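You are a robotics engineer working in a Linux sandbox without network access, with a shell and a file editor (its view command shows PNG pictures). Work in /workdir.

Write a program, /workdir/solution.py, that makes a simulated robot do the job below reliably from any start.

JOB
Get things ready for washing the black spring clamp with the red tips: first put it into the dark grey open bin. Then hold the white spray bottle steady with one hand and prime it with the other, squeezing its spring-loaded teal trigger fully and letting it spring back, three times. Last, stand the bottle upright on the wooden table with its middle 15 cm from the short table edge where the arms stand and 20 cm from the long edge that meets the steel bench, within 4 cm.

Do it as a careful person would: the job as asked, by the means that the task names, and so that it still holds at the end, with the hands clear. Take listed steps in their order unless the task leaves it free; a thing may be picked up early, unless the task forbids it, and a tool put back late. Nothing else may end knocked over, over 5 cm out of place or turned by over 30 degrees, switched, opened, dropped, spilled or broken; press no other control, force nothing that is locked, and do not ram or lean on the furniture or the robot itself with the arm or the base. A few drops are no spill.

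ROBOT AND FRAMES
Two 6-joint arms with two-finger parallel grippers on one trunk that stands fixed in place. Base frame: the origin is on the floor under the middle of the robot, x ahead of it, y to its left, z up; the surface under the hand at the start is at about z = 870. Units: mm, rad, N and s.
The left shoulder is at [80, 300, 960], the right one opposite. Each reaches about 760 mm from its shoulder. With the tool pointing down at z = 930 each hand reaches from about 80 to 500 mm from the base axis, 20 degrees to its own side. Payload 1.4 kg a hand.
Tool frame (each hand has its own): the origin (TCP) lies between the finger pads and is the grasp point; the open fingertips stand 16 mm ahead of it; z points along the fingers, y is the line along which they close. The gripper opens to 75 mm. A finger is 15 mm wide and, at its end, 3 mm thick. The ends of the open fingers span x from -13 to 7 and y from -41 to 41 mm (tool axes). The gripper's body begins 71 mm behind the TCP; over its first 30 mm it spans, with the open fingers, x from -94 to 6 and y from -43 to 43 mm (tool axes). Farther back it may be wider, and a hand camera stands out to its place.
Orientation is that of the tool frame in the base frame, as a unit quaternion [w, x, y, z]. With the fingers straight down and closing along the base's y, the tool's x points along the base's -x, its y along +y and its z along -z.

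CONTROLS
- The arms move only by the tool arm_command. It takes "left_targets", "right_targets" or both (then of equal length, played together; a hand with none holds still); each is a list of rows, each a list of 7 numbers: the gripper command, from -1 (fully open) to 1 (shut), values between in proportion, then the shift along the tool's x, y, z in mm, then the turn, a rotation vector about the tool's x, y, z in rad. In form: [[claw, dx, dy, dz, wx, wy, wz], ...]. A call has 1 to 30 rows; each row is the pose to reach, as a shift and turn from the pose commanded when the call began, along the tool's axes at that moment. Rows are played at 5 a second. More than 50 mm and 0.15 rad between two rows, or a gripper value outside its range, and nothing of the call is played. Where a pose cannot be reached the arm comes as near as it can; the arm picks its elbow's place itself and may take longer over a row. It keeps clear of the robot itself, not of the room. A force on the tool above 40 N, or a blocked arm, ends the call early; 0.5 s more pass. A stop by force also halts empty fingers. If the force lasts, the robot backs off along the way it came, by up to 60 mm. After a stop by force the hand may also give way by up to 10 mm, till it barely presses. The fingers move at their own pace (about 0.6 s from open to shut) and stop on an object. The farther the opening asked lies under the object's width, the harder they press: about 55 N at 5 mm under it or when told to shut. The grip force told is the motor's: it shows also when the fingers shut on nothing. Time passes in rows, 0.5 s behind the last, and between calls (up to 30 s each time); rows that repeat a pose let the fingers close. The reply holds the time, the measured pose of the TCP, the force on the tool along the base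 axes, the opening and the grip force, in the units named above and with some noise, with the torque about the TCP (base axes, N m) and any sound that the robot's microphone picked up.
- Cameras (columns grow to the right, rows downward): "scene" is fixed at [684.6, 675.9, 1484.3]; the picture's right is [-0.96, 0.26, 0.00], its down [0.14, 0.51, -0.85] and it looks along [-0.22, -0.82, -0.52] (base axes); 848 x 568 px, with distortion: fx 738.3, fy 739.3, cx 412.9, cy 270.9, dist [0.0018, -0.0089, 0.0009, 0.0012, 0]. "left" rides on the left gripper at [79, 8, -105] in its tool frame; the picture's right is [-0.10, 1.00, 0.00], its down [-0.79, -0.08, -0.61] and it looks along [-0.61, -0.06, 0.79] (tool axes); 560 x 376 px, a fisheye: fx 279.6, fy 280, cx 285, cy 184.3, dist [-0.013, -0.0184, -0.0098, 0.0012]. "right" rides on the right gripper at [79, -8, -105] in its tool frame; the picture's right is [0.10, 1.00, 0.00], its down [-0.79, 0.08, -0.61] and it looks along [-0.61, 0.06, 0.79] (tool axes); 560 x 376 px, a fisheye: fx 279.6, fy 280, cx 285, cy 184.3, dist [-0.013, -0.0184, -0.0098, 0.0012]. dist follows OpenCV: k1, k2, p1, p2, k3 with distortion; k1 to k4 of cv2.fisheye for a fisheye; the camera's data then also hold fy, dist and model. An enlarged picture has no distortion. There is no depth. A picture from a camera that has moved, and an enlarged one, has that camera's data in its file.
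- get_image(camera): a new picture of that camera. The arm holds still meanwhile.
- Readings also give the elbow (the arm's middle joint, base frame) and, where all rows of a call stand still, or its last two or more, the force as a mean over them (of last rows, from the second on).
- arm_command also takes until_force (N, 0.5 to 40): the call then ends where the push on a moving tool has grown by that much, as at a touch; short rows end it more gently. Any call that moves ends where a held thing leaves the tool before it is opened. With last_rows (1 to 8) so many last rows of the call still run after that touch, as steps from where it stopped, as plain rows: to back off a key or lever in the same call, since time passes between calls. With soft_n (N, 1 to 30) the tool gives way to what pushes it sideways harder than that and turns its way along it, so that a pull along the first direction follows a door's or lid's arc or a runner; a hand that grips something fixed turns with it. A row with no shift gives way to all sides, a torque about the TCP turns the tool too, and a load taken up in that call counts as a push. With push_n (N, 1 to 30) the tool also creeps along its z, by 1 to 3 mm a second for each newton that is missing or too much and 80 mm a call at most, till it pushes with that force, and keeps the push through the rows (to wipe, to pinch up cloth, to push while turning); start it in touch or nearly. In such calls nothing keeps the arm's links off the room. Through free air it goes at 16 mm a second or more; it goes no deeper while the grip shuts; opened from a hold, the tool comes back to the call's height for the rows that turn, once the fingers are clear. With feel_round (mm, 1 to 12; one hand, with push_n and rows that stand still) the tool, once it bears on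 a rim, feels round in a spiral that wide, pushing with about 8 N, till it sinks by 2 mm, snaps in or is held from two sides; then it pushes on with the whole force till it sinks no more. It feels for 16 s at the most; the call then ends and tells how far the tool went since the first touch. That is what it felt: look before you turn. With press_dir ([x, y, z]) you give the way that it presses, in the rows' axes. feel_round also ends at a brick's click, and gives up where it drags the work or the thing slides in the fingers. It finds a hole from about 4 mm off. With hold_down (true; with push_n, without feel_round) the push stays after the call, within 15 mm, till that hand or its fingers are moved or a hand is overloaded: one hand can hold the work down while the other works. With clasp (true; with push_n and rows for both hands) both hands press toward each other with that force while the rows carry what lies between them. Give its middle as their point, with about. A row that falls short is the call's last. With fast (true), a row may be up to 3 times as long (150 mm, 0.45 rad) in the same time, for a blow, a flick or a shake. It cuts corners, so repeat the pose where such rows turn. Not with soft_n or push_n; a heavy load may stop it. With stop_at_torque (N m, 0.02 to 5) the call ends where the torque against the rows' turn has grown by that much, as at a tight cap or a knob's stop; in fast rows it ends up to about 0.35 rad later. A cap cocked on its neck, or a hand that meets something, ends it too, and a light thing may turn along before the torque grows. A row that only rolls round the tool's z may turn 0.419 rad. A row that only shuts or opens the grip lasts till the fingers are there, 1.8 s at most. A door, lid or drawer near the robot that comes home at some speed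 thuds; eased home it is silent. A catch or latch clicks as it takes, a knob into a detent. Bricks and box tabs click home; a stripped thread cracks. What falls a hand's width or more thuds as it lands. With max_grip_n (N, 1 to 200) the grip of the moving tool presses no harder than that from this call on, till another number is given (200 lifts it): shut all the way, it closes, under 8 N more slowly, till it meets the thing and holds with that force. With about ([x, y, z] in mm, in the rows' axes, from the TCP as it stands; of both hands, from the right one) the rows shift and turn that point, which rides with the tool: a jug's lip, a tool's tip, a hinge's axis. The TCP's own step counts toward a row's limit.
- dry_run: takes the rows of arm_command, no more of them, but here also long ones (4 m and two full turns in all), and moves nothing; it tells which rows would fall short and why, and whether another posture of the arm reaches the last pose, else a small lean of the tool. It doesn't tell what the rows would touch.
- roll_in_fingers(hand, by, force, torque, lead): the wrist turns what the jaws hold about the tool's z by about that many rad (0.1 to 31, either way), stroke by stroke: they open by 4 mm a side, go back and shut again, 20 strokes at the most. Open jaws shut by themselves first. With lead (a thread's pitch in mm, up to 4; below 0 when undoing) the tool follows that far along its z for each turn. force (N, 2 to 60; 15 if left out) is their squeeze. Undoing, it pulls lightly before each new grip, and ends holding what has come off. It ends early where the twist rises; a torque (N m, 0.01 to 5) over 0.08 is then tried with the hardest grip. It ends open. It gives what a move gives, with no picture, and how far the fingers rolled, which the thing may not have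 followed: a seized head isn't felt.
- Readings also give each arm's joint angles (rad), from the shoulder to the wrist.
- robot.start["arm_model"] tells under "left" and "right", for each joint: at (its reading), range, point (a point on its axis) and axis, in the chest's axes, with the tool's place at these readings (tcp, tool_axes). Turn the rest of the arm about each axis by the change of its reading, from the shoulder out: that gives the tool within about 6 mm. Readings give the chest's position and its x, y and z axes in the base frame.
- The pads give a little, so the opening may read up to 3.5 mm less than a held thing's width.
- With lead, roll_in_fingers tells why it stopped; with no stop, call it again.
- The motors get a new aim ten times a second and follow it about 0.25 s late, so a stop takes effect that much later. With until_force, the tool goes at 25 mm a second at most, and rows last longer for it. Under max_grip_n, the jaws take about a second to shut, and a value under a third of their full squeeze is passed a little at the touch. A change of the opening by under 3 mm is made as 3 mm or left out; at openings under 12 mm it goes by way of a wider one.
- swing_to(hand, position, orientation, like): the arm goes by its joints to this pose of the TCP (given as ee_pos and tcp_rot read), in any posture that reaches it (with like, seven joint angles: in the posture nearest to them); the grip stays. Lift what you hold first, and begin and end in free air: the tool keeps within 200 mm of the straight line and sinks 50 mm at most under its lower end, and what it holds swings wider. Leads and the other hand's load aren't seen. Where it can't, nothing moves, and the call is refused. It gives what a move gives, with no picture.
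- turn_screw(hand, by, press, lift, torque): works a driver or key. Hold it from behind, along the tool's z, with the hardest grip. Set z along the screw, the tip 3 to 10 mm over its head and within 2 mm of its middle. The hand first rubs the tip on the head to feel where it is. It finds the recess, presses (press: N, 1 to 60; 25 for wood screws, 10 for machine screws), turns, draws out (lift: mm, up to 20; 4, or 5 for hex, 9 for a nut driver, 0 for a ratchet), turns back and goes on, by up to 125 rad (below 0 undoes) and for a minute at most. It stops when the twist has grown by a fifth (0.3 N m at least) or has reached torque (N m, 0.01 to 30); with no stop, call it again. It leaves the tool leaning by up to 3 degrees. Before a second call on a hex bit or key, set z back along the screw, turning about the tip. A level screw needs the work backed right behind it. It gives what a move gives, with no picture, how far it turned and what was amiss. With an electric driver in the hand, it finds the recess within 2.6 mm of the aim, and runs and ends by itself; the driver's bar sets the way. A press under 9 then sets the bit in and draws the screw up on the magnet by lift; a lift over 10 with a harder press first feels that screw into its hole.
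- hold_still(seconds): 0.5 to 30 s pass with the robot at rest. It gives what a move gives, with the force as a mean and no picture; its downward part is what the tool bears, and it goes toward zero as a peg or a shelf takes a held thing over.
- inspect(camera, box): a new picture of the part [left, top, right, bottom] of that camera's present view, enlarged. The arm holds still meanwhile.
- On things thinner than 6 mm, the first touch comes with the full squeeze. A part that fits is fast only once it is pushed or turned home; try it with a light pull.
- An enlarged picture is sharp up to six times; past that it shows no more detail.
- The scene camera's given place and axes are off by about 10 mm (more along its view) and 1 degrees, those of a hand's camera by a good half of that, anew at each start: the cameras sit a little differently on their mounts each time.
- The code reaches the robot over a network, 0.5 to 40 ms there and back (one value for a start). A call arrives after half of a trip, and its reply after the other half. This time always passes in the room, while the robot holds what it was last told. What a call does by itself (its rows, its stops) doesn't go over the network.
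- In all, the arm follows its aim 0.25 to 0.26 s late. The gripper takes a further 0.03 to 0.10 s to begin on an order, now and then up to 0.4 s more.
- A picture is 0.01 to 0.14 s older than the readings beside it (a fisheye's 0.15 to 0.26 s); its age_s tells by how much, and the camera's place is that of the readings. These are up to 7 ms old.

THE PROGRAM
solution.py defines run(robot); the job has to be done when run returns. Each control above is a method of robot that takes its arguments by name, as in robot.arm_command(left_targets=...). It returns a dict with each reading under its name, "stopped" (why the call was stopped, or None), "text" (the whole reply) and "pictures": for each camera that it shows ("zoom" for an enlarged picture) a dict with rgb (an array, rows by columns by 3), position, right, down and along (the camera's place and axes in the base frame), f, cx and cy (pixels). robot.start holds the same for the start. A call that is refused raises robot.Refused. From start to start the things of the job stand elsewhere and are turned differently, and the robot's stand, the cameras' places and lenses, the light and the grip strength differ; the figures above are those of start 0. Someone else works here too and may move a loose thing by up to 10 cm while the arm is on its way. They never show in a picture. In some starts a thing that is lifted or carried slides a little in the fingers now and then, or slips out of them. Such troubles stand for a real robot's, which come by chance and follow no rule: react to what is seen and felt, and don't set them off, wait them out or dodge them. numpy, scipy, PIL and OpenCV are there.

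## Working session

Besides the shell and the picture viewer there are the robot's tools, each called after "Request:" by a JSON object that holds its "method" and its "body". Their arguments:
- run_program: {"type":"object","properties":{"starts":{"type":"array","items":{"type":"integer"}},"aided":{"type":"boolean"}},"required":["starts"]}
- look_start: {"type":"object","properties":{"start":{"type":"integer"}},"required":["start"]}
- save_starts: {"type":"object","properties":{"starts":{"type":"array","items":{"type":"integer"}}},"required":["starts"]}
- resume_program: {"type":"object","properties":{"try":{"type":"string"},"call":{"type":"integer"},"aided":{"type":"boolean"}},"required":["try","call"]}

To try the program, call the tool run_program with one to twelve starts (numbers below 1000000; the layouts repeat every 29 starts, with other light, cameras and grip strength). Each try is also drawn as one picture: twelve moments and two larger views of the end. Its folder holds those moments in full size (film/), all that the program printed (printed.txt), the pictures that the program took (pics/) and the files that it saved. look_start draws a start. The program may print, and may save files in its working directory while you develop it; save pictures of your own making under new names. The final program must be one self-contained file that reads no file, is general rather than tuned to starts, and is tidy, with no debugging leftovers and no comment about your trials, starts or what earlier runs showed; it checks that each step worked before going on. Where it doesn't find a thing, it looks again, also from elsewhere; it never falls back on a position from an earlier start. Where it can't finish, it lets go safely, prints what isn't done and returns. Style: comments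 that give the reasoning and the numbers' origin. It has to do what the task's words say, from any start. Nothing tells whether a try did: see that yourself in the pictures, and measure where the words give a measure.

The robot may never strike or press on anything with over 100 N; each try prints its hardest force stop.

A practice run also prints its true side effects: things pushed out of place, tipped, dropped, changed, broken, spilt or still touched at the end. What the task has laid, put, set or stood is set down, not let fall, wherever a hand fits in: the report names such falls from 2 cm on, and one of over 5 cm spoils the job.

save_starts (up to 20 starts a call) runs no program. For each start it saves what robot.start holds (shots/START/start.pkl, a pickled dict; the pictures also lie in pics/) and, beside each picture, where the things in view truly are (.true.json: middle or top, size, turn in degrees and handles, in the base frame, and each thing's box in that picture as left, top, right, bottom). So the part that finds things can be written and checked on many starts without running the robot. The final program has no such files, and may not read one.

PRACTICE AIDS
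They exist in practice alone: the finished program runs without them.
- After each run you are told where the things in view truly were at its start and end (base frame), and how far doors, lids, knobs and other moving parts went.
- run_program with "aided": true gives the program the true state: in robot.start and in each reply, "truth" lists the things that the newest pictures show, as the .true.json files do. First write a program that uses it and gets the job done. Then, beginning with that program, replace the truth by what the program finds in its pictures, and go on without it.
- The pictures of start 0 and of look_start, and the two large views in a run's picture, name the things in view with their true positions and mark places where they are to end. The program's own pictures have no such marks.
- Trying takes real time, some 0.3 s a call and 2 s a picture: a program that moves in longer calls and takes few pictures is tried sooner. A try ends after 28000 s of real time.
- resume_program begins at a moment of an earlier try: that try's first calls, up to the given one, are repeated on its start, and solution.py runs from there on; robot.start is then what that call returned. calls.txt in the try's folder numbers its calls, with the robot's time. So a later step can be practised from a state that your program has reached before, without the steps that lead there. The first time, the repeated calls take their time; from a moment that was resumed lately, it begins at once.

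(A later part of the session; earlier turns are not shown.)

```bash
cd /workdir; cat dev/src/10_kin.py dev/src/20_shapes.py dev/src/25_models.py dev/src/27_hand.py
```

```text
# ---------------------------------------------------------------- poses
# A pose is a 4x4 matrix; functions marked "batch" take any leading dimensions.

def pose(rotation, position):
    """Batch: poses from rotation matrices and positions."""
    rotation, position = np.asarray(rotation, float), np.asarray(position, float)
    out = np.zeros(np.broadcast_shapes(rotation.shape[:-2], position.shape[:-1]) + (4, 4))
    out[..., :3, :3], out[..., :3, 3], out[..., 3, 3] = rotation, position, 1.0
    return out


def turn(axis, angle):
    """Batch: rotation matrices about x, y or z (axis 0, 1, 2)."""
    angle = np.asarray(angle, float)
    i, j = (axis + 1) % 3, (axis + 2) % 3
    out = np.zeros(angle.shape + (3, 3))
    out[..., axis, axis] = 1.0
    out[..., i, i] = out[..., j, j] = np.cos(angle)
    out[..., j, i], out[..., i, j] = np.sin(angle), -np.sin(angle)
    return out


def shift(x=0.0, y=0.0, z=0.0):
    return pose(np.eye(3), [x, y, z])


def on_table(x, y, yaw):
    """Pose of a thing that stands on the table."""
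    return pose(turn(2, yaw), [x, y, TABLE_Z])


def inverse(T):
    back = np.swapaxes(T[..., :3, :3], -1, -2)
    return pose(back, -(back @ T[..., :3, 3:])[..., 0])


def apply(T, points):
    """Batch in T: points (n, 3) given in the frame T, expressed in its parent."""
    points = np.asarray(points, float)
    if points.ndim == 1:
        return T[..., :3, :3] @ points + T[..., :3, 3]
    return points @ np.swapaxes(T[..., :3, :3], -1, -2) + T[..., None, :3, 3]


def rotvec(R):
    return Rotation.from_matrix(R).as_rotvec()


def from_rotvec(v):
    return Rotation.from_rotvec(v).as_matrix()


def yaw_of(T):
    return np.arctan2(T[..., 1, 0], T[..., 0, 0])


def wrap(angle, period=2 * np.pi):
    return (angle + period / 2) % period - period / 2


def gap(A, B):
    """Distance (mm) and angle (rad) between two poses."""
    return (np.linalg.norm(A[:3, 3] - B[:3, 3]), np.linalg.norm(rotvec(A[:3, :3].T @ B[:3, :3])))


def blend(A, B, share):
    """Poses part of the way from A to B, on a straight line."""
    share = np.asarray(share, float)[..., None]
    R = A[:3, :3] @ from_rotvec(share * rotvec(A[:3, :3].T @ B[:3, :3]))
    return pose(R, A[:3, 3] + share * (B[:3, 3] - A[:3, 3]))


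def ease(share):
    """From 0 to 1, starting and stopping gently."""
    share = np.clip(share, 0, 1)
    return share ** 2 * (3 - 2 * share)


def aimed(heading, dip, roll=0.0):
    """Batch: tool orientation whose fingers point along a compass heading, dipped below the
    horizontal. With roll 0 the jaws close horizontally and the camera hangs underneath."""
    return turn(2, heading) @ turn(1, np.pi / 2 + np.asarray(dip, float)) @ turn(2, roll)


# ---------------------------------------------------------------- arm kinematics
# Link lengths: robot.start["arm_model"] turned back to zero readings. The arm is a turntable, three
# parallel pitch joints, and a yaw and a roll joint whose axes meet in the wrist point.
UPPER_ARM = 264.0
FOREARM = np.hypot(60.0, 245.0)
FOREARM_KINK = np.arctan2(60.0, 245.0)  # elbow reading at which the arm is straight
WRIST_LINK = 74.0
WRIST_IN_TOOL = np.array([-44.0, 0.0, -166.3])
SHOULDER_AHEAD = 20.0


class Kinematics:
    """Closed-form kinematics. Joints: turntable, shoulder, elbow, pitch, yaw, roll, each counted
    positive about the base's +z, +y, +y, +y, +x, +z when the arm points straight up."""

    def __init__(self, start, side):
        model = start["arm_model"][side]
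        self.root = np.array(model["point"][0]) * [1, 1, 0] + start["chest position"]
        mirror = np.sign(model["axis"][0][2])
        self.sign = np.array([mirror, 1, 1, 1, mirror, mirror])
        ends = np.array([self.from_readings(r) for r in np.array(model["range"]).T])
        self.low, self.high = ends.min(0), ends.max(0)
        self.low[2] = FOREARM_KINK

    def from_readings(self, readings):
        return (np.asarray(readings)[[0, 1, 3, 4, 5, 6]] - [0, 0, 0, 0, np.pi / 2, 0]) * self.sign

    def links(self, q):
        """Batch: frames of the upper arm, forearm, wrist link and tool."""
        plane = turn(2, q[..., 0])
        shoulder = self.root + SHOULDER_AHEAD * plane[..., 0]
        upper = plane @ turn(1, q[..., 1])
        elbow = shoulder + UPPER_ARM * upper[..., 2]
        fore = upper @ turn(1, q[..., 2] - FOREARM_KINK)
        pitch = elbow + FOREARM * fore[..., 2]
        link = fore @ turn(1, q[..., 3] + FOREARM_KINK)
        wrist = pitch + WRIST_LINK * link[..., 2]
        tool = link @ turn(0, q[..., 4]) @ turn(2, q[..., 5])
        return (pose(upper, shoulder), pose(fore, elbow), pose(link, wrist),
                pose(tool, wrist - tool @ WRIST_IN_TOOL))

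    def forward(self, q):
        return self.links(np.asarray(q, float))[3]

    def solve(self, T):
        """Batch: elbow-up joints for tool poses, and the room left (mm) to full stretch or to the
        nearest joint stop, where one degree counts as 2 mm. Negative room: out of reach."""
        R = T[..., :3, :3]
        w = apply(T, WRIST_IN_TOOL) - self.root
        base = np.arctan2(w[..., 1], w[..., 0])
        M = turn(2, -base) @ R
        pitch = np.arctan2(M[..., 0, 2], M[..., 2, 2])
        pitch = np.where(pitch < -1.0, pitch + 2 * np.pi, pitch)
        yaw = -np.arcsin(np.clip(M[..., 1, 2], -1, 1))
        roll = np.arctan2(M[..., 1, 0], M[..., 1, 1])
        r = np.hypot(w[..., 0], w[..., 1]) - SHOULDER_AHEAD - WRIST_LINK * np.sin(pitch)
        h = w[..., 2] - WRIST_LINK * np.cos(pitch)
        span = np.hypot(r, h)
        bend = np.arccos(np.clip((span ** 2 - UPPER_ARM ** 2 - FOREARM ** 2) / (2 * UPPER_ARM * FOREARM), -1, 1))
        lift = np.arctan2(r, h) - np.arctan2(FOREARM * np.sin(bend), UPPER_ARM + FOREARM * np.cos(bend))
        elbow = bend + FOREARM_KINK
        q = np.stack([base, lift, elbow, pitch - lift - elbow, yaw, roll], -1)
        stops = np.minimum(q - self.low, self.high - q)
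        stops[..., 2] = self.high[2] - elbow
        return q, np.minimum(UPPER_ARM + FOREARM - span, 2 * np.degrees(stops.min(-1)))


# ---------------------------------------------------------------- shapes

class Shape:
    """A union of convex parts, each given as (colour, corner points)."""

    def __init__(self, parts):
        self.colours = np.array([colour for colour, _ in parts])
        self.corners = [np.asarray(points, float) for _, points in parts]
        planes, edges, owners = [], [], []
        for index, points in enumerate(self.corners):
            hull = ConvexHull(points)
            faces = hull.equations
            planes.append(np.unique(faces.round(5), axis=0))
            for i, (triangle, neighbours) in enumerate(zip(hull.simplices, hull.neighbors)):
                for k, j in enumerate(neighbours):
                    if i < j and faces[i, :3] @ faces[j, :3] < 0.99999:
                        edges.append(np.r_[points[np.delete(triangle, k)].ravel(), faces[i], faces[j]])
                        owners.append(index)
        self.first = np.cumsum([0] + [len(p) for p in planes[:-1]])
        self.planes, self.edges, self.owners = np.vstack(planes), np.array(edges), np.array(owners)
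        points = np.vstack(self.corners)
        self.middle = (points.min(0) + points.max(0)) / 2
        self.radius = np.linalg.norm(points - self.middle, axis=1).max()

    def outline(self, T, eye, spacing):
        """Points on each part's silhouette as seen from eye, their outward normals and colours."""
        e = apply(inverse(T), eye)
        rim = (self.edges[:, 6:10] @ np.r_[e, 1] > 0) != (self.edges[:, 10:] @ np.r_[e, 1] > 0)
        edges = self.edges[rim]
        a, b = edges[:, :3], edges[:, 3:6]
        normals = np.cross(b - a, (a - e) / np.linalg.norm(a - e, axis=1, keepdims=True))
        lengths = np.linalg.norm(normals, axis=1) + 1e-9
        normals *= (np.sign(np.sum(normals * (edges[:, 6:9] + edges[:, 10:13]), 1)) / lengths)[:, None]
        ends = np.cumsum(lengths)
        at = np.arange(spacing / 2, lengths.sum(), spacing)
        i = np.searchsorted(ends, at)
        points = b[i] - (b - a)[i] * ((ends[i] - at) / lengths[i])[:, None]
        return apply(T, points), normals[i] @ T[:3, :3].T, self.colours[self.owners[rim][i]]

    def cast(self, T, eye, points):
        """First hit of the rays from eye through points: range (1 at the point, inf for a miss), colour."""
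        back = inverse(T)
        e = apply(back, eye)
        slope = (apply(back, points) - e) @ self.planes[:, :3].T
        slope[slope == 0] = 1e-12
        t = -(self.planes @ np.r_[e, 1]) / slope
        enter = np.maximum.reduceat(np.where(slope < 0, t, -np.inf), self.first, axis=1)
        leave = np.minimum.reduceat(np.where(slope > 0, t, np.inf), self.first, axis=1)
        hits = np.where((enter < leave) & (enter > 0), enter, np.inf)
        return hits.min(1), self.colours[hits.argmin(1)]

    @cached_property
    def cloud(self):
        """Points on the surface, one to a cell of 6 mm. Corners go first, then edges, then faces."""
        points = self.corners + [np.linspace(e[:3], e[3:6], int(np.linalg.norm(e[3:6] - e[:3]) / 3) + 2) for e in self.edges]
        for corners in self.corners:
            for triangle in corners[ConvexHull(corners).simplices]:
                n = int(np.ptp(triangle, axis=0).max() / 4) + 1
                shares = np.array([(i, j, n - i - j) for i in range(n + 1) for j in range(n + 1 - i)]) / n
                points.append(shares @ triangle)
        points = np.vstack(points)
        return points[np.unique(np.floor(points / 6), axis=0, return_index=True)[1]]

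    def distance(self, T, points, cap):
        """Lower bound of the signed distance from points (..., 3) to the shape, at most cap."""
        out = np.full(points.shape[:-1], float(cap))
        near = np.sum((points - apply(T, self.middle)) ** 2, -1) < (self.radius + cap) ** 2
        if near.any():
            heights = apply(inverse(T), points[near]) @ self.planes[:, :3].T + self.planes[:, 3]
            out[near] = np.minimum(np.maximum.reduceat(heights, self.first, axis=1).min(1), cap)
        return out


def box(xs, ys, zs):
    return np.array([(x, y, z) for x in xs for y in ys for z in zs], float)


def plate(outline_xy, zs):
    return np.array([(x, y, z) for x, y in outline_xy for z in zs], float)


def slab(outline_xz, half_width):
    return np.array([(x, y, z) for x, z in outline_xz for y in (-half_width, half_width)], float)


def loft(rings, sides=16):
    """Rounded sections (z, half length, half width, superellipse exponent)."""
    angle = (np.arange(sides) + 0.5) * 2 * np.pi / sides
    c, s = np.cos(angle), np.sin(angle)
    return np.vstack([np.c_[a * np.sign(c) * abs(c) ** (2 / n), b * np.sign(s) * abs(s) ** (2 / n),
                            np.full(sides, z)] for z, a, b, n in rings])


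def cylinder(radius, z0, z1):
    return loft([(z0, radius, radius, 2), (z1, radius, radius, 2)])


def blind(parts, margin):
    """Convex parts, grown by a margin, as a shape that stands for a piece of a picture that cannot be read."""
    grow = box(*[(-margin, margin)] * 3)
    return Shape([("blind", (points[:, None] + grow).reshape(-1, 3)) for points in parts])


def open_box(colour, a, b, height, wall):
    walls = [box((s * a, s * (a - wall)), (-b, b), (0, height)) for s in (-1, 1)]
    walls += [box((-a, a), (s * b, s * (b - wall)), (0, height)) for s in (-1, 1)]
    return Shape([(colour, points) for points in walls + [box((-a, a), (-b, b), (0, wall))]])


# The things' measures (mm) are taken from enlarged pictures. Each has its origin on the table.
BIN_HALF, BIN_HEIGHT, BIN_WALL = (74.6, 69.7), 79.0, 3.0
BIN = open_box("dark", *BIN_HALF, BIN_HEIGHT, BIN_WALL)
TUB = open_box("red", 34.7, 44.6, 49.0, 2.5)
BLOCK = Shape([("dark", slab([(-45, 0), (44.6, 0), (38.6, 35), (11, 59), (-20, 54.5)], 24.2))])

# The jig and the stack of boards have the table's colour and so no outline to go by. They only bound the free
# part of the table; this is the room they take up from its corner, with 10 mm to spare.
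CLUTTER = Shape([("wood", box((-90, 335), (822, 1000), (0, 52))), ("wood", box((380, 440), (20, 470), (0, 128)))])

# The clamp's y runs from the handles through the pivot (origin) to the red tips.
CLAMP = Shape([(colour, plate([(s * x, y) for x, y in outline], zs)) for s in (-1, 1) for colour, outline, zs in (
    ("dark", ((34, -58.8), (25, -61.5), (0, -4), (0, 1), (12, 1)), (0.3, 16.5)),
    ("dark", ((12, 1), (0, 1), (2, 4), (11.3, 28), (20, 26.2)), (0.3, 16.5)),
    ("dark", ((20, 26.2), (11.3, 28), (6, 44), (5, 54), (12.4, 51)), (0.3, 16.5)),
    ("red", ((0.7, 44), (6.8, 44), (7.7, 60.4), (0.7, 60.4)), (0.3, 17)))])
# The fingers find no way in between its handles, so they treat it as one solid wedge whose long
# sides taper by this angle.
CLAMP_WEDGE, CLAMP_TAPER = Shape([("dark", np.vstack(CLAMP.corners))]), 0.16

# The bottle's z is the neck's axis and its x points the way it sprays.
COLLAR_RADIUS, TRIGGER_FRONT, HEAD_HALF_WIDTH = 16.3, 47.0, 11.2
BOTTLE = Shape([
    ("white", loft([(0, 47.3, 26, 2.6), (7, 52.6, 29.7, 2.6), (90, 52.6, 29.7, 2.6), (110, 50.9, 27.7, 2.6),
                    (125, 43.5, 26.4, 2.3), (180, 15.1, 15.1, 2)], 24)),
    ("white", cylinder(13.9, 178, 209)),
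    ("teal", cylinder(COLLAR_RADIUS, 208.5, 227)),
    ("teal", cylinder(12, 226, 240)),
    ("white", slab([(-30, 237), (12, 240), (44.3, 250), (44.3, 267), (40, 270.7), (-22.5, 267), (-31, 260)], HEAD_HALF_WIDTH)),
    ("white", slab([(-39.2, 230), (-34, 227), (-17, 237), (-22, 262), (-31.5, 259)], HEAD_HALF_WIDTH)),
    ("teal", box((44.5, 57.7), (-7.4, 7.4), (253, 268))),
    ("teal", slab([(32, 246), (39, 248), (TRIGGER_FRONT, 221), (39.6, 223)], 6.3)),
    ("teal", slab([(TRIGGER_FRONT, 221), (39.6, 223), (38.9, 201.7), (43.4, 201.7)], 6.3))])


# ---------------------------------------------------------------- the robot's own shape
# Tool frame; from the job's figures and from pictures of the hand.
FULL_OPENING = 75.0
# Sections of one finger: z, the edge on the camera's side (x), the slanting edge (x), and the inner
# and outer face (y beyond half the opening).
FINGER = np.array([(16, 4.2, 2, 0, 3.2), (13, 4.4, -3.2, 0, 4.2), (4, 5, -13.2, 0, 5.4), (-6, 5.7, -22.8, 0.6, 6.2),
                   (-20, 6.6, -35, 1.5, 9.2), (-32, 7.4, -46.5, 2.4, 13.6), (-44, 8.2, -62, 3.2, 17.4),
                   (-54, 8.9, -84, 3.9, 20.8), (-62, 9, -94, 4.5, 23.3), (-72, 9, -94, 4.5, 24.5)])


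def finger_parts(width, cuts, blade=None):
    """Both fingers, cut at the given sections into convex parts. blade: thickness of the slanting edge."""
    def section(row, side):
        z, near, far, inner, outer = row
        back = outer if blade is None else inner + blade
        return [(x, side * (width / 2 + y), z) for x, y in ((near, inner), (near, outer), (far, inner), (far, back))]

    return [np.vstack([section(row, side) for row in FINGER[a:b + 1]])
            for side in (-1, 1) for a, b in zip(cuts, cuts[1:])]


PALM = [box((-94, 8), (-43, 43), (-96, -66)), box((-94, -70), (-16, 16), (-122, -96)),
        cylinder(30, -195, -94) + [-44, 0, 0]]
# The camera is a cube of about 22 mm that stands on edge at the end of a stalk.
CAMERA = [box((-20, 80), (-9, 9), (-123, -108)),
          box(*[(-12, 12), (-17, 17), (-12, 12)]) @ turn(1, -0.66).T + [86, 0, -115]]


@lru_cache(64)
def hand_shape(width, margin, with_camera=True):
    """The hand as convex parts, grown by a margin (mm)."""
    return blind(finger_parts(width, (0, 3, 6, 9)) + PALM + (CAMERA if with_camera else []), margin)


# Upper arm, forearm and wrist link in the frames of Kinematics.links, with 10 mm to spare.
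LINKS = (blind([box((-40, 40), (-40, 40), (-60, UPPER_ARM + 40))], 10),
         blind([box((-85, 40), (-45, 45), (-35, 100)), box((-60, 32), (-35, 35), (120, FOREARM + 30))], 10),
         blind([box((-94, 32), (-35, 35), (-75, 35))], 10))


PAD = np.array([-2.0, 0.0, 7.0])  # the point of the pads that meets the clamp as it lies on the table


def pinched(held, skew=None):
    """The clamp's pose in the tool frame once the jaws are shut on it: midway between them and so far askew.
    If that is not given, it keeps its angle as far as its taper allows."""
    at, angle = apply(inverse(held), PAD), np.arcsin(held[1, 1])
    skew = np.clip(angle, -CLAMP_TAPER, CLAMP_TAPER) if skew is None else skew
    return held @ pose(turn(2, (angle - skew) * np.sign(held[1, 0])), at) @ shift(0, -at[1], -at[2])
```

```bash
cd /workdir; cat dev/src/30_view.py dev/src/35_world.py
```

```text
# ---------------------------------------------------------------- pictures

def ramp(value, zero, one):
    return np.clip((value - zero) / (one - zero), 0, 1).astype(np.float32)


def camera_pose(picture):
    """The camera's pose as the robot tells it: x right, y down, z along the view."""
    axes = np.column_stack([picture["right"], picture["down"], picture["along"]])
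    return pose(Rotation.from_matrix(axes).as_matrix(), picture["position"])


def lookup(image, pixels):
    """Bilinear samples of an image at pixels (n, m, 2); 0 outside."""
    pixels = np.clip(pixels, -9, 9999).astype(np.float32)
    return cv2.remap(image, pixels[..., 0], pixels[..., 1], cv2.INTER_LINEAR)


class View:
    """A picture from a camera that rides on a body whose pose is being estimated."""

    def __init__(self, picture, carrier, mount, wood=None):
        """wood: the table's colour in this camera's earlier pictures, for when too little of it shows."""
        self.picture, self.carrier, self.mount, self.wood = picture, carrier, mount, wood
        self.rgb = cv2.GaussianBlur(picture["rgb"].astype(np.float32), (0, 0), 0.7)
        self.f = picture["f"]
        self.maps = self.colour_maps()

    @property
    def camera(self):
        return self.carrier.T @ self.mount

    @property
    def eye(self):
        return self.camera[:3, 3]

    def project(self, points, camera=None):
        """Pixels of base-frame points, and whether they lie within the picture."""
        camera = self.camera if camera is None else camera
        p = self.picture
        x, y, z = np.moveaxis((points - camera[:3, 3]) @ camera[:3, :3], -1, 0)
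        if p.get("model") == "fisheye":
            r = np.hypot(x, y) + 1e-9
            angle = np.arctan2(r, z)
            valid = angle < 1.0  # the lens's image circle
            scale = angle * np.polyval([*p["dist"][::-1], 1], angle ** 2) / r
            x, y = x * scale, y * scale
        else:
            valid = z > 1
            x, y = x / np.maximum(z, 1), y / np.maximum(z, 1)
            if p.get("dist") is not None:
                k1, k2, p1, p2, k3 = p["dist"]
                r2 = np.minimum(x * x + y * y, 1.5)
                scale = 1 + r2 * (k1 + r2 * (k2 + r2 * k3))
                x, y = (x * scale + 2 * p1 * x * y + p2 * (r2 + 2 * x * x),
                        y * scale + p1 * (r2 + 2 * y * y) + 2 * p2 * x * y)
        u, v = p["f"] * x + p["cx"], p.get("fy", p["f"]) * y + p["cy"]
        rows, columns = self.rgb.shape[:2]
        return np.stack([u, v], -1), valid & (u > 1) & (v > 1) & (u < columns - 2) & (v < rows - 2)

    def colour_maps(self):
        """How much each pixel looks like each colour, 0 to 1. Light and colour cast vary, so darkness
        and paleness are judged against the table top in the same picture."""
        r, g, b = np.moveaxis(self.rgb, -1, 0)
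        warmth, redness = (r - b) / (r + b + 10), (r - g) / (r + g + 10)
        grid = box(np.arange(480, 900, 8), np.arange(-400, 500, 8), [TABLE_Z])
        pixels, seen = self.project(grid)
        rows, columns = pixels[seen, 1].astype(int), pixels[seen, 0].astype(int)
        # Dark things look brown in the light from the table. So the table has to look about as warm and as bright
        # as it did before, and only the brighter samples count.
        r0, _, b0 = (0, 0, 0) if self.wood is None else self.wood
        woody = (warmth > max(0.1, 0.75 * (r0 - b0) / (r0 + b0 + 10))) & (redness > 0) & (redness < 0.24) & (r > max(60, 0.45 * r0))
        samples = self.rgb[rows, columns][woody[rows, columns]]
        samples = samples[samples[:, 1] > 0.7 * np.percentile(np.r_[0, samples[:, 1]], 92)]
        if len(samples) > (30 if self.wood is None else 150):
            self.wood = np.median(samples, axis=0)
        wood = (160.0, 130.0, 100.0) if self.wood is None else self.wood
        clipped = 1 + 0.25 * ramp(wood[0], 245, 254)  # an overexposed table is brighter than its pixels tell
        bright = g / wood[1]
        tan = (r / wood[0] / clipped - 0.6 * b / wood[2]) / 0.4  # 1 on the table, 0.6 in its shadows, 0.2 on grey
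        pale = (r / wood[0] - b / wood[2]) / (r / wood[0] + b / wood[2] + 0.05)  # 0 on the table
        red = ramp(redness, 0.25, 0.42)
        teal = ramp(-redness, 0.06, 0.22) * ramp(abs(g - b) / (g + b + 10), 0.25, 0.15)
        return {"red": red, "teal": teal,
                "dark": ramp(tan, 0.52, 0.26) * ramp(bright / clipped, 0.75, 0.55) * (1 - red) * (1 - teal),
                "white": ramp(pale, -0.07, -0.15) * ramp(bright, 0.5, 0.7) * (1 - teal),
                "wood": ramp(pale, -0.16, -0.09) * ramp(bright, 0.4, 0.6) * (1 - red)}

    def read(self, colours, pixels):
        """Each row of pixels (n, m, 2), looked up in the map of its own colour."""
        out = np.zeros(pixels.shape[:2], np.float32)
        for colour in set(colours):
            out[colours == colour] = lookup(self.maps[colour], pixels[colours == colour])
        return out

    def edges(self, points, normals, colours, reach):
        """Look up to reach pixels either way along each normal for the place where the colour ends.
        Gives the offset (mm), the step's height (0: none found) and the size of a pixel (mm)."""
        pixel = np.linalg.norm(points - self.eye, axis=1) / self.f
        steps = np.arange(-reach - 3, reach + 4)
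        pixels, seen = self.project(points[:, None] + (pixel[:, None] * steps)[..., None] * normals[:, None])
        profile = self.read(colours, pixels)
        n = 2 * reach + 1
        drop = sum(profile[:, k:k + n] - profile[:, 6 - k:6 - k + n] for k in range(3)) / 3
        drop *= seen[:, :n] & seen[:, 6:]
        best = np.argmax(drop * (1 - 0.4 * (steps[3:-3] / (reach + 1)) ** 2), axis=1)
        row = np.arange(len(points))
        # The colour maps' thresholds would bias the place: take the middle of the raw change instead.
        change = np.linalg.norm(np.diff(lookup(self.rgb, pixels), axis=1), axis=2) ** 2
        window = best[:, None] + np.arange(1, 5)
        weight = change[row[:, None], window] + 1e-6
        place = np.sum(weight * (steps[window] + 0.5), 1) / weight.sum(1)
        return place * pixel, np.where(drop[row, best] > 0.3, drop[row, best], 0), pixel


# ---------------------------------------------------------------- what stands where

def spread(mm, degrees):
    """Covariance of a pose from its sigmas along and about the base's x, y, z."""
    return np.diag(np.r_[np.broadcast_to(mm, 3), np.radians(np.broadcast_to(degrees, 3))] ** 2)


STANDING = spread((30, 30, 0.2), (0.1, 0.1, 15))


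class Body:
    def __init__(self, T, shape=None):
        self.T, self.shape = T, shape


class World:
    """Poses of the things, the scene camera and the hands, with their joint covariance.

    No camera's pose is told well enough to work by (the hands' are several degrees off), but the things'
    shapes are known and they stand on a level table. So each picture is used to fit the camera and the
    things to each other: the models' outlines are pulled onto the colour edges, as in a Kalman filter."""

    def __init__(self):
        self.bodies, self.cov = {}, np.zeros((0, 0))
        self.screens = []  # what hides things, such as the robot's parts: (shape, body, pose on that body)

    def __getitem__(self, name):
        return self.bodies[name].T

    def __contains__(self, name):
        return name in self.bodies

    def slot(self, name):
        return 6 * list(self.bodies).index(name) + np.arange(6)

    def forget(self, name):
        if name in self:
            keep = np.setdiff1d(np.arange(len(self.cov)), self.slot(name))
            self.cov = self.cov[np.ix_(keep, keep)]
            del self.bodies[name]

    def put(self, name, body, cov):
        self.forget(name)
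        self.bodies[name] = body
        self.cov = np.pad(self.cov, (0, 6))
        self.cov[-6:, -6:] = cov

    def loosen(self, name, cov):
        self.cov[np.ix_(self.slot(name), self.slot(name))] += cov

    def things(self):
        return [name for name, body in self.bodies.items() if body.shape is not None]

    def snapshot(self):
        return {name: (body, body.T) for name, body in self.bodies.items()}, self.cov.copy()

    def restore(self, snapshot):
        self.bodies, self.cov = {name: body for name, (body, _) in snapshot[0].items()}, snapshot[1].copy()
        for body, T in snapshot[0].values():
            body.T = T

    def first_hit(self, eye, points, solids):
        """Range and colour of what the rays meet first. A ray through anything blind is blind."""
        depth, colour = np.full(len(points), np.inf), np.full(len(points), "", "U5")
        rays = points - eye
        rays /= np.linalg.norm(rays, axis=1, keepdims=True)
        for shape, T in solids:
            near = np.flatnonzero(np.linalg.norm(np.cross(rays, apply(T, shape.middle) - eye), axis=1) < shape.radius)
            if len(near):
                d, c = shape.cast(T, eye, points[near])
                d[np.isfinite(d) & (c == "blind")] = 0
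                closer = d < depth[near]
                depth[near[closer]], colour[near[closer]] = d[closer], c[closer]
        return depth, colour

    def solids(self):
        things = [(self.bodies[name].shape, self[name]) for name in self.things()]
        return things + [(shape, body.T @ T) for shape, body, T in self.screens]

    def contour(self, view, name):
        """The part of a thing's outline that should show as a colour edge in this view."""
        body, eye = self.bodies[name], view.eye
        pixel = np.linalg.norm(apply(body.T, body.shape.middle) - eye) / view.f
        points, normals, colours = body.shape.outline(body.T, eye, np.clip(2 * pixel, 2.0, 5.0))
        seen = view.project(points)[1]
        points, normals, colours = points[seen], normals[seen], colours[seen]
        solids = self.solids()
        outside = self.first_hit(eye, points + 2.5 * normals, solids)[1]
        depth, inside = self.first_hit(eye, points - 0.5 * normals, solids)
        own = body.shape.cast(body.T, eye, points - 0.5 * normals)[0]
        keep = (inside == colours) & (own <= depth) & (outside != colours) & (outside != "blind")
        return points[keep], normals[keep], colours[keep]

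    def fit(self, view, names, reaches=(8, 6, 4, 3, 3)):
        """Update all poses from the named things' edges in one picture."""
        prior = np.linalg.inv(self.cov)
        moved = np.zeros(len(prior))
        carrier = self.slot(next(n for n, b in self.bodies.items() if b is view.carrier))
        information = prior
        for reach in reaches:
            rows = []
            for name in names:
                points, normals, colours = self.contour(view, name)
                if len(points) < 20:  # so short a piece fits on many an edge
                    continue
                offset, height, pixel = view.edges(points, normals, colours, reach)
                J = np.zeros((len(points), len(prior)))
                for slot, T, sign in ((self.slot(name), self[name], 1), (carrier, view.carrier.T, -1)):
                    J[:, slot] = sign * np.c_[normals, np.cross(points - T[:3, 3], normals)]
                # Neighbouring samples share their errors: a thing counts as 30 samples at the most.
                sigma = np.hypot(0.6 * pixel, 0.5)
                weight = height / sigma ** 2 * min(0.5, 30 / len(points))
                rows.append(np.c_[offset, weight, np.maximum(sigma, 0.3 * reach * pixel), J])
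            if not rows:
                break
            rows = np.vstack(rows)
            offset, weight, scale, J = rows[:, 0], rows[:, 1], rows[:, 2], rows[:, 3:]
            step = np.zeros(len(prior))
            for widen in (2, 1, 1):
                w = weight / (1 + ((offset - J @ step) / (widen * scale)) ** 2) ** 1.5
                information = prior + J.T @ (w[:, None] * J)
                step = np.linalg.solve(information, J.T @ (w * offset) - prior @ moved)
            moved += step
            for body, change in zip(self.bodies.values(), step.reshape(-1, 6)):
                body.T = pose(from_rotvec(change[3:]) @ body.T[:3, :3], body.T[:3, 3] + change[:3])
        self.cov = np.linalg.inv(information)

    def align(self, view, names, side):
        """Turn a hand's camera, as far as its pose is in doubt, till the outlines of the named things lie
        roughly on their colours. This brings them within the reach of fit."""
        parts = [self.contour(view, name) for name in names]
        parts = [[column[::1 + len(part[0]) // 50] for column in part] for part in parts if len(part[0]) > 10]
        if not parts:
            return
        points, normals, colours = (np.concatenate(column) for column in zip(*parts))
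        pixel = np.linalg.norm(points - view.eye, axis=1, keepdims=True) / view.f
        # A shift of the camera looks much like a turn, the more so the nearer the things are.
        place, angle = self.cov.diagonal()[self.slot(side)].reshape(2, 3).max(1)
        degrees = np.clip(2.5 * np.degrees(np.sqrt(angle + place / np.median(pixel * view.f) ** 2)), 2.25, 12)
        maps = {colour: cv2.GaussianBlur(view.maps[colour], (0, 0), 2.0) for colour in set(colours)}
        swings = np.radians(0.75 * np.arange(-(degrees // 0.75), degrees // 0.75 + 1))
        turns = box(swings, swings, np.radians(np.linspace(-0.7, 0.7, 7) * degrees))
        camera, score = view.camera, -0.1 * np.sum(turns ** 2, 1) / np.radians(degrees) ** 2 * len(points) * 0.3
        for sign in (1, -1):
            local = apply(inverse(camera), points - sign * 4 * pixel * normals) @ from_rotvec(turns)
            pixels, seen = view.project(local, np.eye(4))
            for colour in maps:
                score += sign * np.sum((lookup(maps[colour], pixels[:, colours == colour]) - 0.5) * seen[:, colours == colour], 1)
        view.carrier.T = camera @ pose(from_rotvec(turns[score.argmax()]), (0, 0, 0)) @ inverse(view.mount)

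    def support(self, view, name):
        """Share of a thing's visible outline that lies on a matching edge, and that outline's length in
        samples. The colours count alike, so that the small red or teal parts have their say."""
        points, normals, colours = self.contour(view, name)
        if len(points) < 6:
            return 0.0, len(points)
        offset, height, pixel = view.edges(points, normals, colours, 4)
        good = (height > 0) & (abs(offset) < np.maximum(1.5 * pixel, 2.0))
        # The same colour on both sides, as of the bottle before a white wall, says little either way.
        across = points[:, None] + np.multiply.outer(pixel, (-3, 3))[..., None] * normals[:, None]
        say = np.where(~good & (view.read(colours, view.project(across)[0]).min(1) > 0.5), 0.3, 1)
        groups = [colours == colour for colour in set(colours)]
        shares = [good[g].sum() / say[g].sum() for g in groups]
        return np.average(shares, weights=[min(say[g].sum(), 15) for g in groups]), len(points)

    def search(self, view, shape, key, period, area):
        """Likely poses of a shape standing in area (x0, x1, y0, y1), best first: a grid over place and
        turn, scored by the right colour just inside the outline and not just outside it. key is a point
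        of the shape and its colour, to skip hopeless places; period is the turn that leaves it alike."""
        eye, found = view.eye, []
        rows, columns = view.rgb.shape[:2]
        # Where other things or the robot cover the picture, there is no evidence either way.
        covered = np.zeros((rows, columns), np.uint8)
        for other, T in self.solids():
            for corners in other.corners:
                pixels, seen = view.project(apply(T, corners))
                if seen.any() and np.all(abs(pixels) < 4000):
                    cv2.fillConvexPoly(covered, cv2.convexHull(pixels.astype(np.int32)), 1)
        free = 1 - cv2.dilate(covered, np.ones((3, 3), np.uint8)).astype(np.float32)
        pixel = np.linalg.norm(np.array([area[0], (area[2] + area[3]) / 2, TABLE_Z]) - eye) / view.f
        maps = {c: cv2.GaussianBlur((view.maps[c] - 0.5) * free, (0, 0), 1.5 / pixel) for c in set(shape.colours)}
        tile, step = 120.0, 6.0
        offsets = box(*[np.arange(step / 2 - tile / 2, tile / 2, step)] * 2, [0])
        for centre in box(np.arange(area[0] + tile / 2, area[1] + tile / 2, tile),
                          np.arange(area[2] + tile / 2, area[3] + tile / 2, tile), [TABLE_Z]):
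            for yaw in np.arange(0, period - 0.01, np.radians(9)):
                T = pose(turn(2, yaw), centre)
                pixels, seen = view.project(apply(T, key[0]) + offsets)
                likely = offsets[seen & (lookup(maps[key[1]], pixels[None])[0] > -0.2)]
                if not len(likely):
                    continue
                points, normals, colours = shape.outline(T, eye, shape.radius / 10)
                depth, outside = shape.cast(T, eye, points + 4 * normals)
                rim = np.isinf(depth) | (outside != colours)
                rim &= shape.cast(T, eye, points - 0.5 * normals)[1] == colours
                scores, weights = [], []
                for colour in set(colours[rim]):
                    X, N = points[rim & (colours == colour)], normals[rim & (colours == colour)]
                    inner, outer = (lookup(maps[colour], view.project(likely[:, None] + X + d * N)[0]) for d in (-3.5, 4))
                    # A wrong colour inside refutes a pose; the same colour outside may be a neighbour.
                    scores.append(np.mean(inner + np.minimum(inner, 0) - outer, 1))
                    weights.append(min(len(X), 12))
                if scores:
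                    score = np.average(scores, axis=0, weights=weights)
                    found.append((score.max(), pose(T[:3, :3], centre + likely[score.argmax()])))
        distinct = []
        for score, T in sorted(found, key=lambda pair: -pair[0]):
            if score > 0.15 and all(gap(T, U)[0] > 15 or abs(wrap(yaw_of(T) - yaw_of(U), period)) > 0.4 for U in distinct):
                distinct.append(T)
                if len(distinct) == 4:
                    break
        return distinct

    def crowded(self, name):
        """Whether a thing's pose puts it into another thing, which means that it was mistaken."""
        corners = np.vstack(self.bodies[name].shape.corners)
        core = apply(self[name], 0.7 * corners + 0.3 * corners.mean(0))
        return any(Shape([("", np.vstack(self.bodies[other].shape.corners))]).distance(self[other], core, 5).min() < -4
                   for other in self.things() if other != name and {name, other} != {"clamp", "bin"})

    def adopt(self, view, name, shape, candidates, enough, least):
        """Fit each candidate pose and keep the best, if at least so many samples of its outline are in view and a
        big enough share of them is really there."""
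        self.forget(name)
        before, best, best_score = self.snapshot(), None, 0.0
        for T in candidates:
            self.put(name, Body(T, shape), STANDING)
            self.fit(view, [name], (8, 6, 6, 4, 3, 3))
            share, count = self.support(view, name)
            if share > enough and count >= least and share * count ** 0.3 > best_score and not self.crowded(name):
                best, best_score = self.snapshot(), share * count ** 0.3
            self.restore(before)
        if best:
            self.restore(best)
        return best is not None


# How each thing is looked for: shape, a telltale point with its colour, and its turn of symmetry.
# In this order the big and plain things come first and explain what they hide of the others.
THINGS = {"bottle": (BOTTLE, ((0, 0, 216), "teal"), 2 * np.pi),
          "bin": (BIN, ((0, 0, 40), "dark"), np.pi),
          "tub": (TUB, ((0, 0, 25), "red"), np.pi),
          "block1": (BLOCK, ((0, 0, 30), "dark"), 2 * np.pi),
          "block2": (BLOCK, ((0, 0, 30), "dark"), 2 * np.pi),
          "clamp": (CLAMP, ((0, 53, 14), "red"), 2 * np.pi)}
WORK_AREA = (440, 920, -480, 480)  # all that the arms can get near
```

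```bash
cd /workdir; cat dev/src/36_table.py dev/src/37_mount.py dev/src/45_room.py dev/src/50_sight.py
```

```text
def table_corner(world, view):
    """Pose of the table's corner between the short edge and the bench edge (x and y point onto the table)
    in a picture from above it, and how clear the fainter of the two edges is, 0 to 1."""
    cell, thickness, found = 2.0, 18.0, []
    xs, ys = np.arange(340, 900, cell), np.arange(-640, 60, cell)

    def mean(image, axis, first, last):
        """Mean of the cells from first to last mm further along an axis."""
        steps = np.arange(round(first / cell), round(last / cell) + 1)
        return np.mean([np.roll(image, -step, axis) for step in steps], axis=0)

    for yaw in np.radians(np.arange(-4, 4.1, 1)):  # the robot stands about square to the table
        grid = box(xs, ys, [TABLE_Z]) @ turn(2, yaw).T
        pixels, seen = view.project(grid)
        seen[seen] = np.isinf(world.first_hit(view.eye, grid[seen], world.solids())[0])
        pixels, seen = pixels.reshape(len(xs), -1, 2), seen.reshape(len(xs), -1)
        light, wood = np.log(lookup(view.rgb[..., 1], pixels) + 10), lookup(view.maps["wood"], pixels) * seen
        drops = [ramp(mean(light, axis, 2, 4) - mean(light, axis, -4, -2), 0.04, 0.5) * (mean(seen, axis, -6, 6) == 1)
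                 for axis in (0, 1)]
        # At the short edge it gets darker twice: onto the board's side, and under the board.
        height = view.eye[2] - TABLE_Z
        lower = np.round((xs - (xs - view.eye[0]) * thickness / (height + thickness) - xs[0]) / cell).astype(int)
        short = mean(wood, 0, 4, 60) * (drops[0] + drops[0][np.maximum(lower, 0)]) / 2
        # Beyond the bench edge no wood follows, as it does beyond the slots in the top.
        long = mean(wood, 1, 4, 30) * mean(seen - wood, 1, -60, -10) * drops[1]
        short, long = mean(short, 1, 0, 240), mean(long, 0, 0, 240)
        i, j = np.unravel_index(np.argmax((short + long)[:-130, :-130]), short.shape - np.array(130))
        found.append((short[i, j] + long[i, j], min(short[i, j], long[i, j]), pose(turn(2, yaw), grid[i * len(ys) + j])))
    _, clarity, corner = max(found, key=lambda entry: entry[0])
    return corner, clarity


def red_in_bin(world, view):
    """Whether something red shows through the bin's opening. The clamp's tips are 15 by 16 mm."""
    cell = 1.5
    opening = box(*[np.arange(BIN_WALL + 3 - half, half - BIN_WALL - 3, cell) for half in BIN_HALF], [BIN_HEIGHT])
    pixels, seen = view.project(apply(world["bin"], opening))
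    return np.sum((lookup(view.maps["red"], pixels[None])[0] > 0.5) & seen) * cell ** 2 > 30


def true_mount(picture, mount):
    """Where a hand's camera really sits, from the open fingers' outline in its picture, and the share of
    that outline which was found. The told place is off by about 5 mm, too much for the trigger."""
    camera = Body(mount)
    view = View(picture, camera, np.eye(4))
    fingers = Shape([("blind", part) for part in finger_parts(FULL_OPENING, range(len(FINGER)), blade=3)])
    # The fingers' own grey, from spots that lie on them wherever the camera sits.
    spots = [(x, side * y, z) for side in (-1, 1) for x, y, z in ((3, 52, -45), (3, 50, -35), (3, 54, -50), (0, 45, -30))]
    grey = np.median(lookup(view.rgb, view.project(np.array(spots, float))[0][None])[0], axis=0)
    r, g, b = np.moveaxis(view.rgb, -1, 0)
    warmer = (r - b) / (r + b + 10) - (grey[0] - grey[2]) / (grey[0] + grey[2] + 10)
    view.maps["blind"] = ramp(g / grey[1], 2.1, 1.4) * ramp(warmer, 0.24, 0.12)
    prior, moved = np.linalg.inv(spread((5, 3.5, 5), 0.5)), np.zeros(6)
    for reach in (26, 22, 18, 14, 10, 8, 6, 4, 3, 3):
        points, normals, colours = fingers.outline(np.eye(4), view.eye, 1.5)
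        keep = np.isinf(fingers.cast(np.eye(4), view.eye, points + 1.2 * normals)[0])
        keep &= np.where(points[:, 0] > -10, points[:, 2] > -60, points[:, 2] > -30)  # the rest is hidden
        points, normals = points[keep], normals[keep]
        offset, height, _ = view.edges(points, normals, colours[keep], reach)
        J = -np.c_[normals, np.cross(points - view.eye, normals)]
        weight = 0.6 * height / (1 + (offset / max(0.5, 0.16 * reach)) ** 2) ** 1.5
        step = np.linalg.solve(prior + J.T @ (weight[:, None] * J), J.T @ (weight * offset) - prior @ moved)
        moved += step
        camera.T = pose(from_rotvec(step[3:]) @ camera.T[:3, :3], camera.T[:3, 3] + step[:3])
    return camera.T, np.mean((height > 0) & (abs(offset) < 0.7))


# ---------------------------------------------------------------- keeping clear
FAR = 40.0  # clearances are not told apart beyond this


class Field:
    """Signed distance to a union of convex parts, up to FAR, looked up in a 2 mm grid."""

    def __init__(self, parts):
        corners = np.vstack(parts)
        self.origin = corners.min(0) - FAR - 2
        axes = [np.arange(a, b + FAR + 4, 2.0) for a, b in zip(self.origin, corners.max(0))]
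        solid = np.zeros([len(axis) for axis in axes], bool)
        for part in parts:
            ranges = [np.flatnonzero((axis > a - 1) & (axis < b + 1)) for axis, a, b in zip(axes, part.min(0), part.max(0))]
            cells = np.stack(np.meshgrid(*[axis[r] for axis, r in zip(axes, ranges)], indexing="ij"), -1)
            planes = np.unique(ConvexHull(part).equations.round(5), axis=0)
            solid[np.ix_(*ranges)] |= np.max(cells @ planes[:, :3].T + planes[:, 3], -1) < 0.8
        distance = distance_transform_edt(~solid) - distance_transform_edt(solid)
        self.grid = np.minimum(2 * distance, FAR).astype(np.float32)

    def __call__(self, x, y, z):
        cells = [np.clip((v - o) * 0.5 + 0.5, 0, n - 1).astype(np.intp)
                 for v, o, n in zip((x, y, z), self.origin.tolist(), self.grid.shape)]
        return self.grid[tuple(cells)]


class HandRoom:
    """Distance from a hand to points."""

    def __init__(self):
        self.finger, self.body = Field(finger_parts(0, (0, 3, 6, 9))[3:]), Field(PALM + CAMERA)

    def __call__(self, T, width, points):
        """Batch in T (n, 4, 4): the least distance from the hand at that opening to the points."""
        out = np.full(len(T), FAR)
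        for i in range(0, len(T), 200):
            part = T[i:i + 200]
            # Nothing of the hand is farther than 150 mm from this point of it.
            middles = apply(part, np.array([0.0, 0.0, -90.0]))
            near = np.all((points > middles.min(0) - 150 - FAR) & (points < middles.max(0) + 150 + FAR), axis=1)
            if near.any():
                back = inverse(part).astype(np.float32)
                x, y, z = np.moveaxis(back[:, :3, :3] @ points[near].T.astype(np.float32) + back[:, :3, 3:], 1, 0)
                out[i:i + 200] = np.minimum(self.finger(x, abs(y) - float(width) / 2, z), self.body(x, y, z)).min(1)
        return out


def minimise(cost, ranges, tries=1500, earlier=None):
    """Random search that closes in on its best finds. cost takes one array per (low, high) range. It stays near
    an earlier answer unless another is clearly better. Gives the best values and their cost."""
    random = np.random.default_rng(0)
    low, high = np.array(ranges, float).T

    def total(x):
        return cost(*x.T) + (0 if earlier is None else 15 * np.linalg.norm((x - earlier) / (high - low), axis=1))

    x = random.uniform(low, high, (tries, len(low)))
    if earlier is not None:
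        x[0] = earlier
    c = total(x)
    for shrink in np.linspace(1, 0, 4 + len(low)):
        best = np.argsort(c)[:int(8 + 32 * shrink)]
        # Steps along the difference of two good finds follow a narrow valley, as random ones do not.
        a, b, d = x[random.choice(best, (3, 200))]
        noise = random.normal(0, 0.005 + 0.1 * shrink ** 2, a.shape) * (high - low)
        new = np.clip(a + random.uniform(0, 1, (200, 1)) * (b - d) + random.uniform(0, 1, (200, 1)) * noise, low, high)
        x, c = np.vstack([x[best], new]), np.r_[c[best], total(new)]
    return x[c.argmin()], cost(*x[[c.argmin()]].T)[0]


def short_of(value, wanted):
    return np.maximum(wanted - value, 0)


# ---------------------------------------------------------------- looking

class Sight:
    """Keeps the world and the hands' errors up to date from pictures."""

    def __init__(self, robot, hands):
        self.robot, self.hands, self.world, self.wood = robot, hands, World(), {}
        self.known = set()  # the things that showed when they were last looked for
        self.enough = dict.fromkeys(THINGS, 0.6)  # the share of its outline that has to match for a thing to be acted on
        self.world.put("scene", Body(camera_pose(robot.start["pictures"]["scene"])), spread(10, 1))

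    def snap(self, camera, carrier, mount):
        view = View(self.robot.get_image(camera=camera)["pictures"][camera], carrier, mount, self.wood.get(camera))
        self.wood[camera] = view.wood
        return view

    def take(self, hand=None):
        """A new view from a hand or else from the scene camera."""
        world, name = self.world, hand.side if hand else "scene"
        if hand and name in world:
            # The readings' error changes with the posture, by some 3 mm and a degree over a short way.
            distance, angle = gap(world[name], hand.T)
            way = min(distance + 200 * angle, 700)
            world.bodies[name].T = hand.T
            world.loosen(name, spread(2 + 0.015 * way, 0.5 + 0.004 * way))
        elif hand:
            world.put(name, Body(hand.T), spread(8, 3))
        world.screens = []
        for other in self.hands:
            if other is hand:
                world.screens += [(shape, world.bodies[name], T) for shape, T in hand.parts(2, with_camera=False)]
            else:
                world.screens += [(shape, Body(other.T), T) for shape, T in other.parts(6 if hand else 12)]
                world.screens += [(shape, Body(T), np.eye(4)) for shape, T in zip(LINKS, other.kin.links(other.q))]
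        return self.snap(name, world.bodies[name], hand.mount if hand else np.eye(4))

    def find(self, view, name):
        """Look for a thing: within 13 cm of its last place if it had one, as others move things by up to 10.
        If it does not show, it is still reckoned with where it was."""
        world, (shape, key, period) = self.world, THINGS[name]
        before, last = world.snapshot(), [world[name]] if name in world else []
        world.forget(name)
        # More of the outline has to be there for a block, as any dark patch is a little like one, and for a far jump.
        enough = 0.75 if shape is BLOCK else 0.5
        areas = [(np.repeat(T[:2, 3], 2) + [-180, 180, -180, 180], enough) for T in last] + [(WORK_AREA, 0.75 if last else enough)]
        for area, share in areas:
            # It takes more of its outline to give up a known place than to make a first guess.
            if world.adopt(view, name, shape, last + world.search(view, shape, key, period, area), share, 60 if last else 20):
                return True
        world.restore(before)
        return False

    def look(self, hand=None, target=None, aligned=False):
        """Take a picture and fit the camera and the things to it. Gives the view and the things that it shows
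        where they are now held to be. aligned: the hand has seen the target from close by already."""
        world, view = self.world, self.take(hand)
        if aligned and len(world.contour(view, target)[0]) < 25:
            return view, set()  # something near blocks the view, so this picture could only mislead
        for name in world.things():
            # Anything may have been nudged. The target is to go by this picture more than by earlier ones.
            mm, degrees = (5, 4) if name == target else (0.5, 0.3)
            world.loosen(name, spread((mm, mm, 0), (0, 0, degrees)))
        before, trusted = world.snapshot(), world.things()
        while True:
            if hand:
                world.align(view, trusted, hand.side)
            world.fit(view, trusted, (12, 9, 6, 4, 3, 3))
            shown = {name: world.support(view, name) for name in trusted}
            shown = {name: share for name, (share, count) in shown.items() if count >= 25}
            worst = min(shown, key=shown.get, default=None)
            if worst is None or shown[worst] > (self.enough[worst] if worst == target else 0.4):
                break
            # It has been moved or is too near to be matched. It must not pull the camera along, by its own
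            # outline or by where it cuts those of others.
            trusted.remove(worst)
            world.restore(before)
            if hand and target not in (None, worst):
                body = world.bodies[worst]
                world.screens.append((blind(body.shape.corners, 6), body, np.eye(4)))
        # A hand on its way to a target sees too little of the other things to find them. It leaves them to the
        # scene camera.
        held = [other.load[0] for other in self.hands if other.load]
        missing = [name for name, (shape, _, _) in THINGS.items() if name not in shown and shape not in held
                   and (name == target or name not in trusted and not (hand and target))]
        astray = set(world.things()) - set(trusted) - set(missing)
        shown = set(shown) | {name for name in missing if self.find(view, name)}
        self.known = (self.known - set(missing)) | shown
        if hand and shown:
            hand.seen_at(view.carrier.T)
        if astray:
            self.look()
        return view, shown

    def look_at_load(self, hand):
        """Fit the clamp's pose in the jaws. Its outline is easily confused with that of the bin behind it, so each
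        fit stays close to a way in which it can sit there: askew within its taper, and perhaps tipped."""
        held, fingers, best = hand.load[1], Body(hand.T), 0.45
        view = self.snap(hand.side, fingers, hand.mount)
        for tipped, skew in product((0, -0.2, 0.2, -0.4, 0.4), (None, -0.12, 0, 0.12)):
            world = World()
            world.screens = [(hand_shape(round(hand.width), 1, False), fingers, np.eye(4))]
            world.put("hand", fingers, spread(0.1, 0.05))
            start = pose(turn(1, tipped), PAD) @ shift(*-PAD) @ pinched(held, skew)
            world.put("clamp", Body(fingers.T @ start, CLAMP), spread(1.5, 2))
            world.fit(view, ["clamp"], (12, 9, 6, 4, 3, 3))
            share, count = world.support(view, "clamp")
            if share > best + 0.05 + 0.3 * abs(tipped) and count >= 25:
                best, hand.load = share, (CLAMP, inverse(fingers.T) @ world["clamp"])
        return best
```

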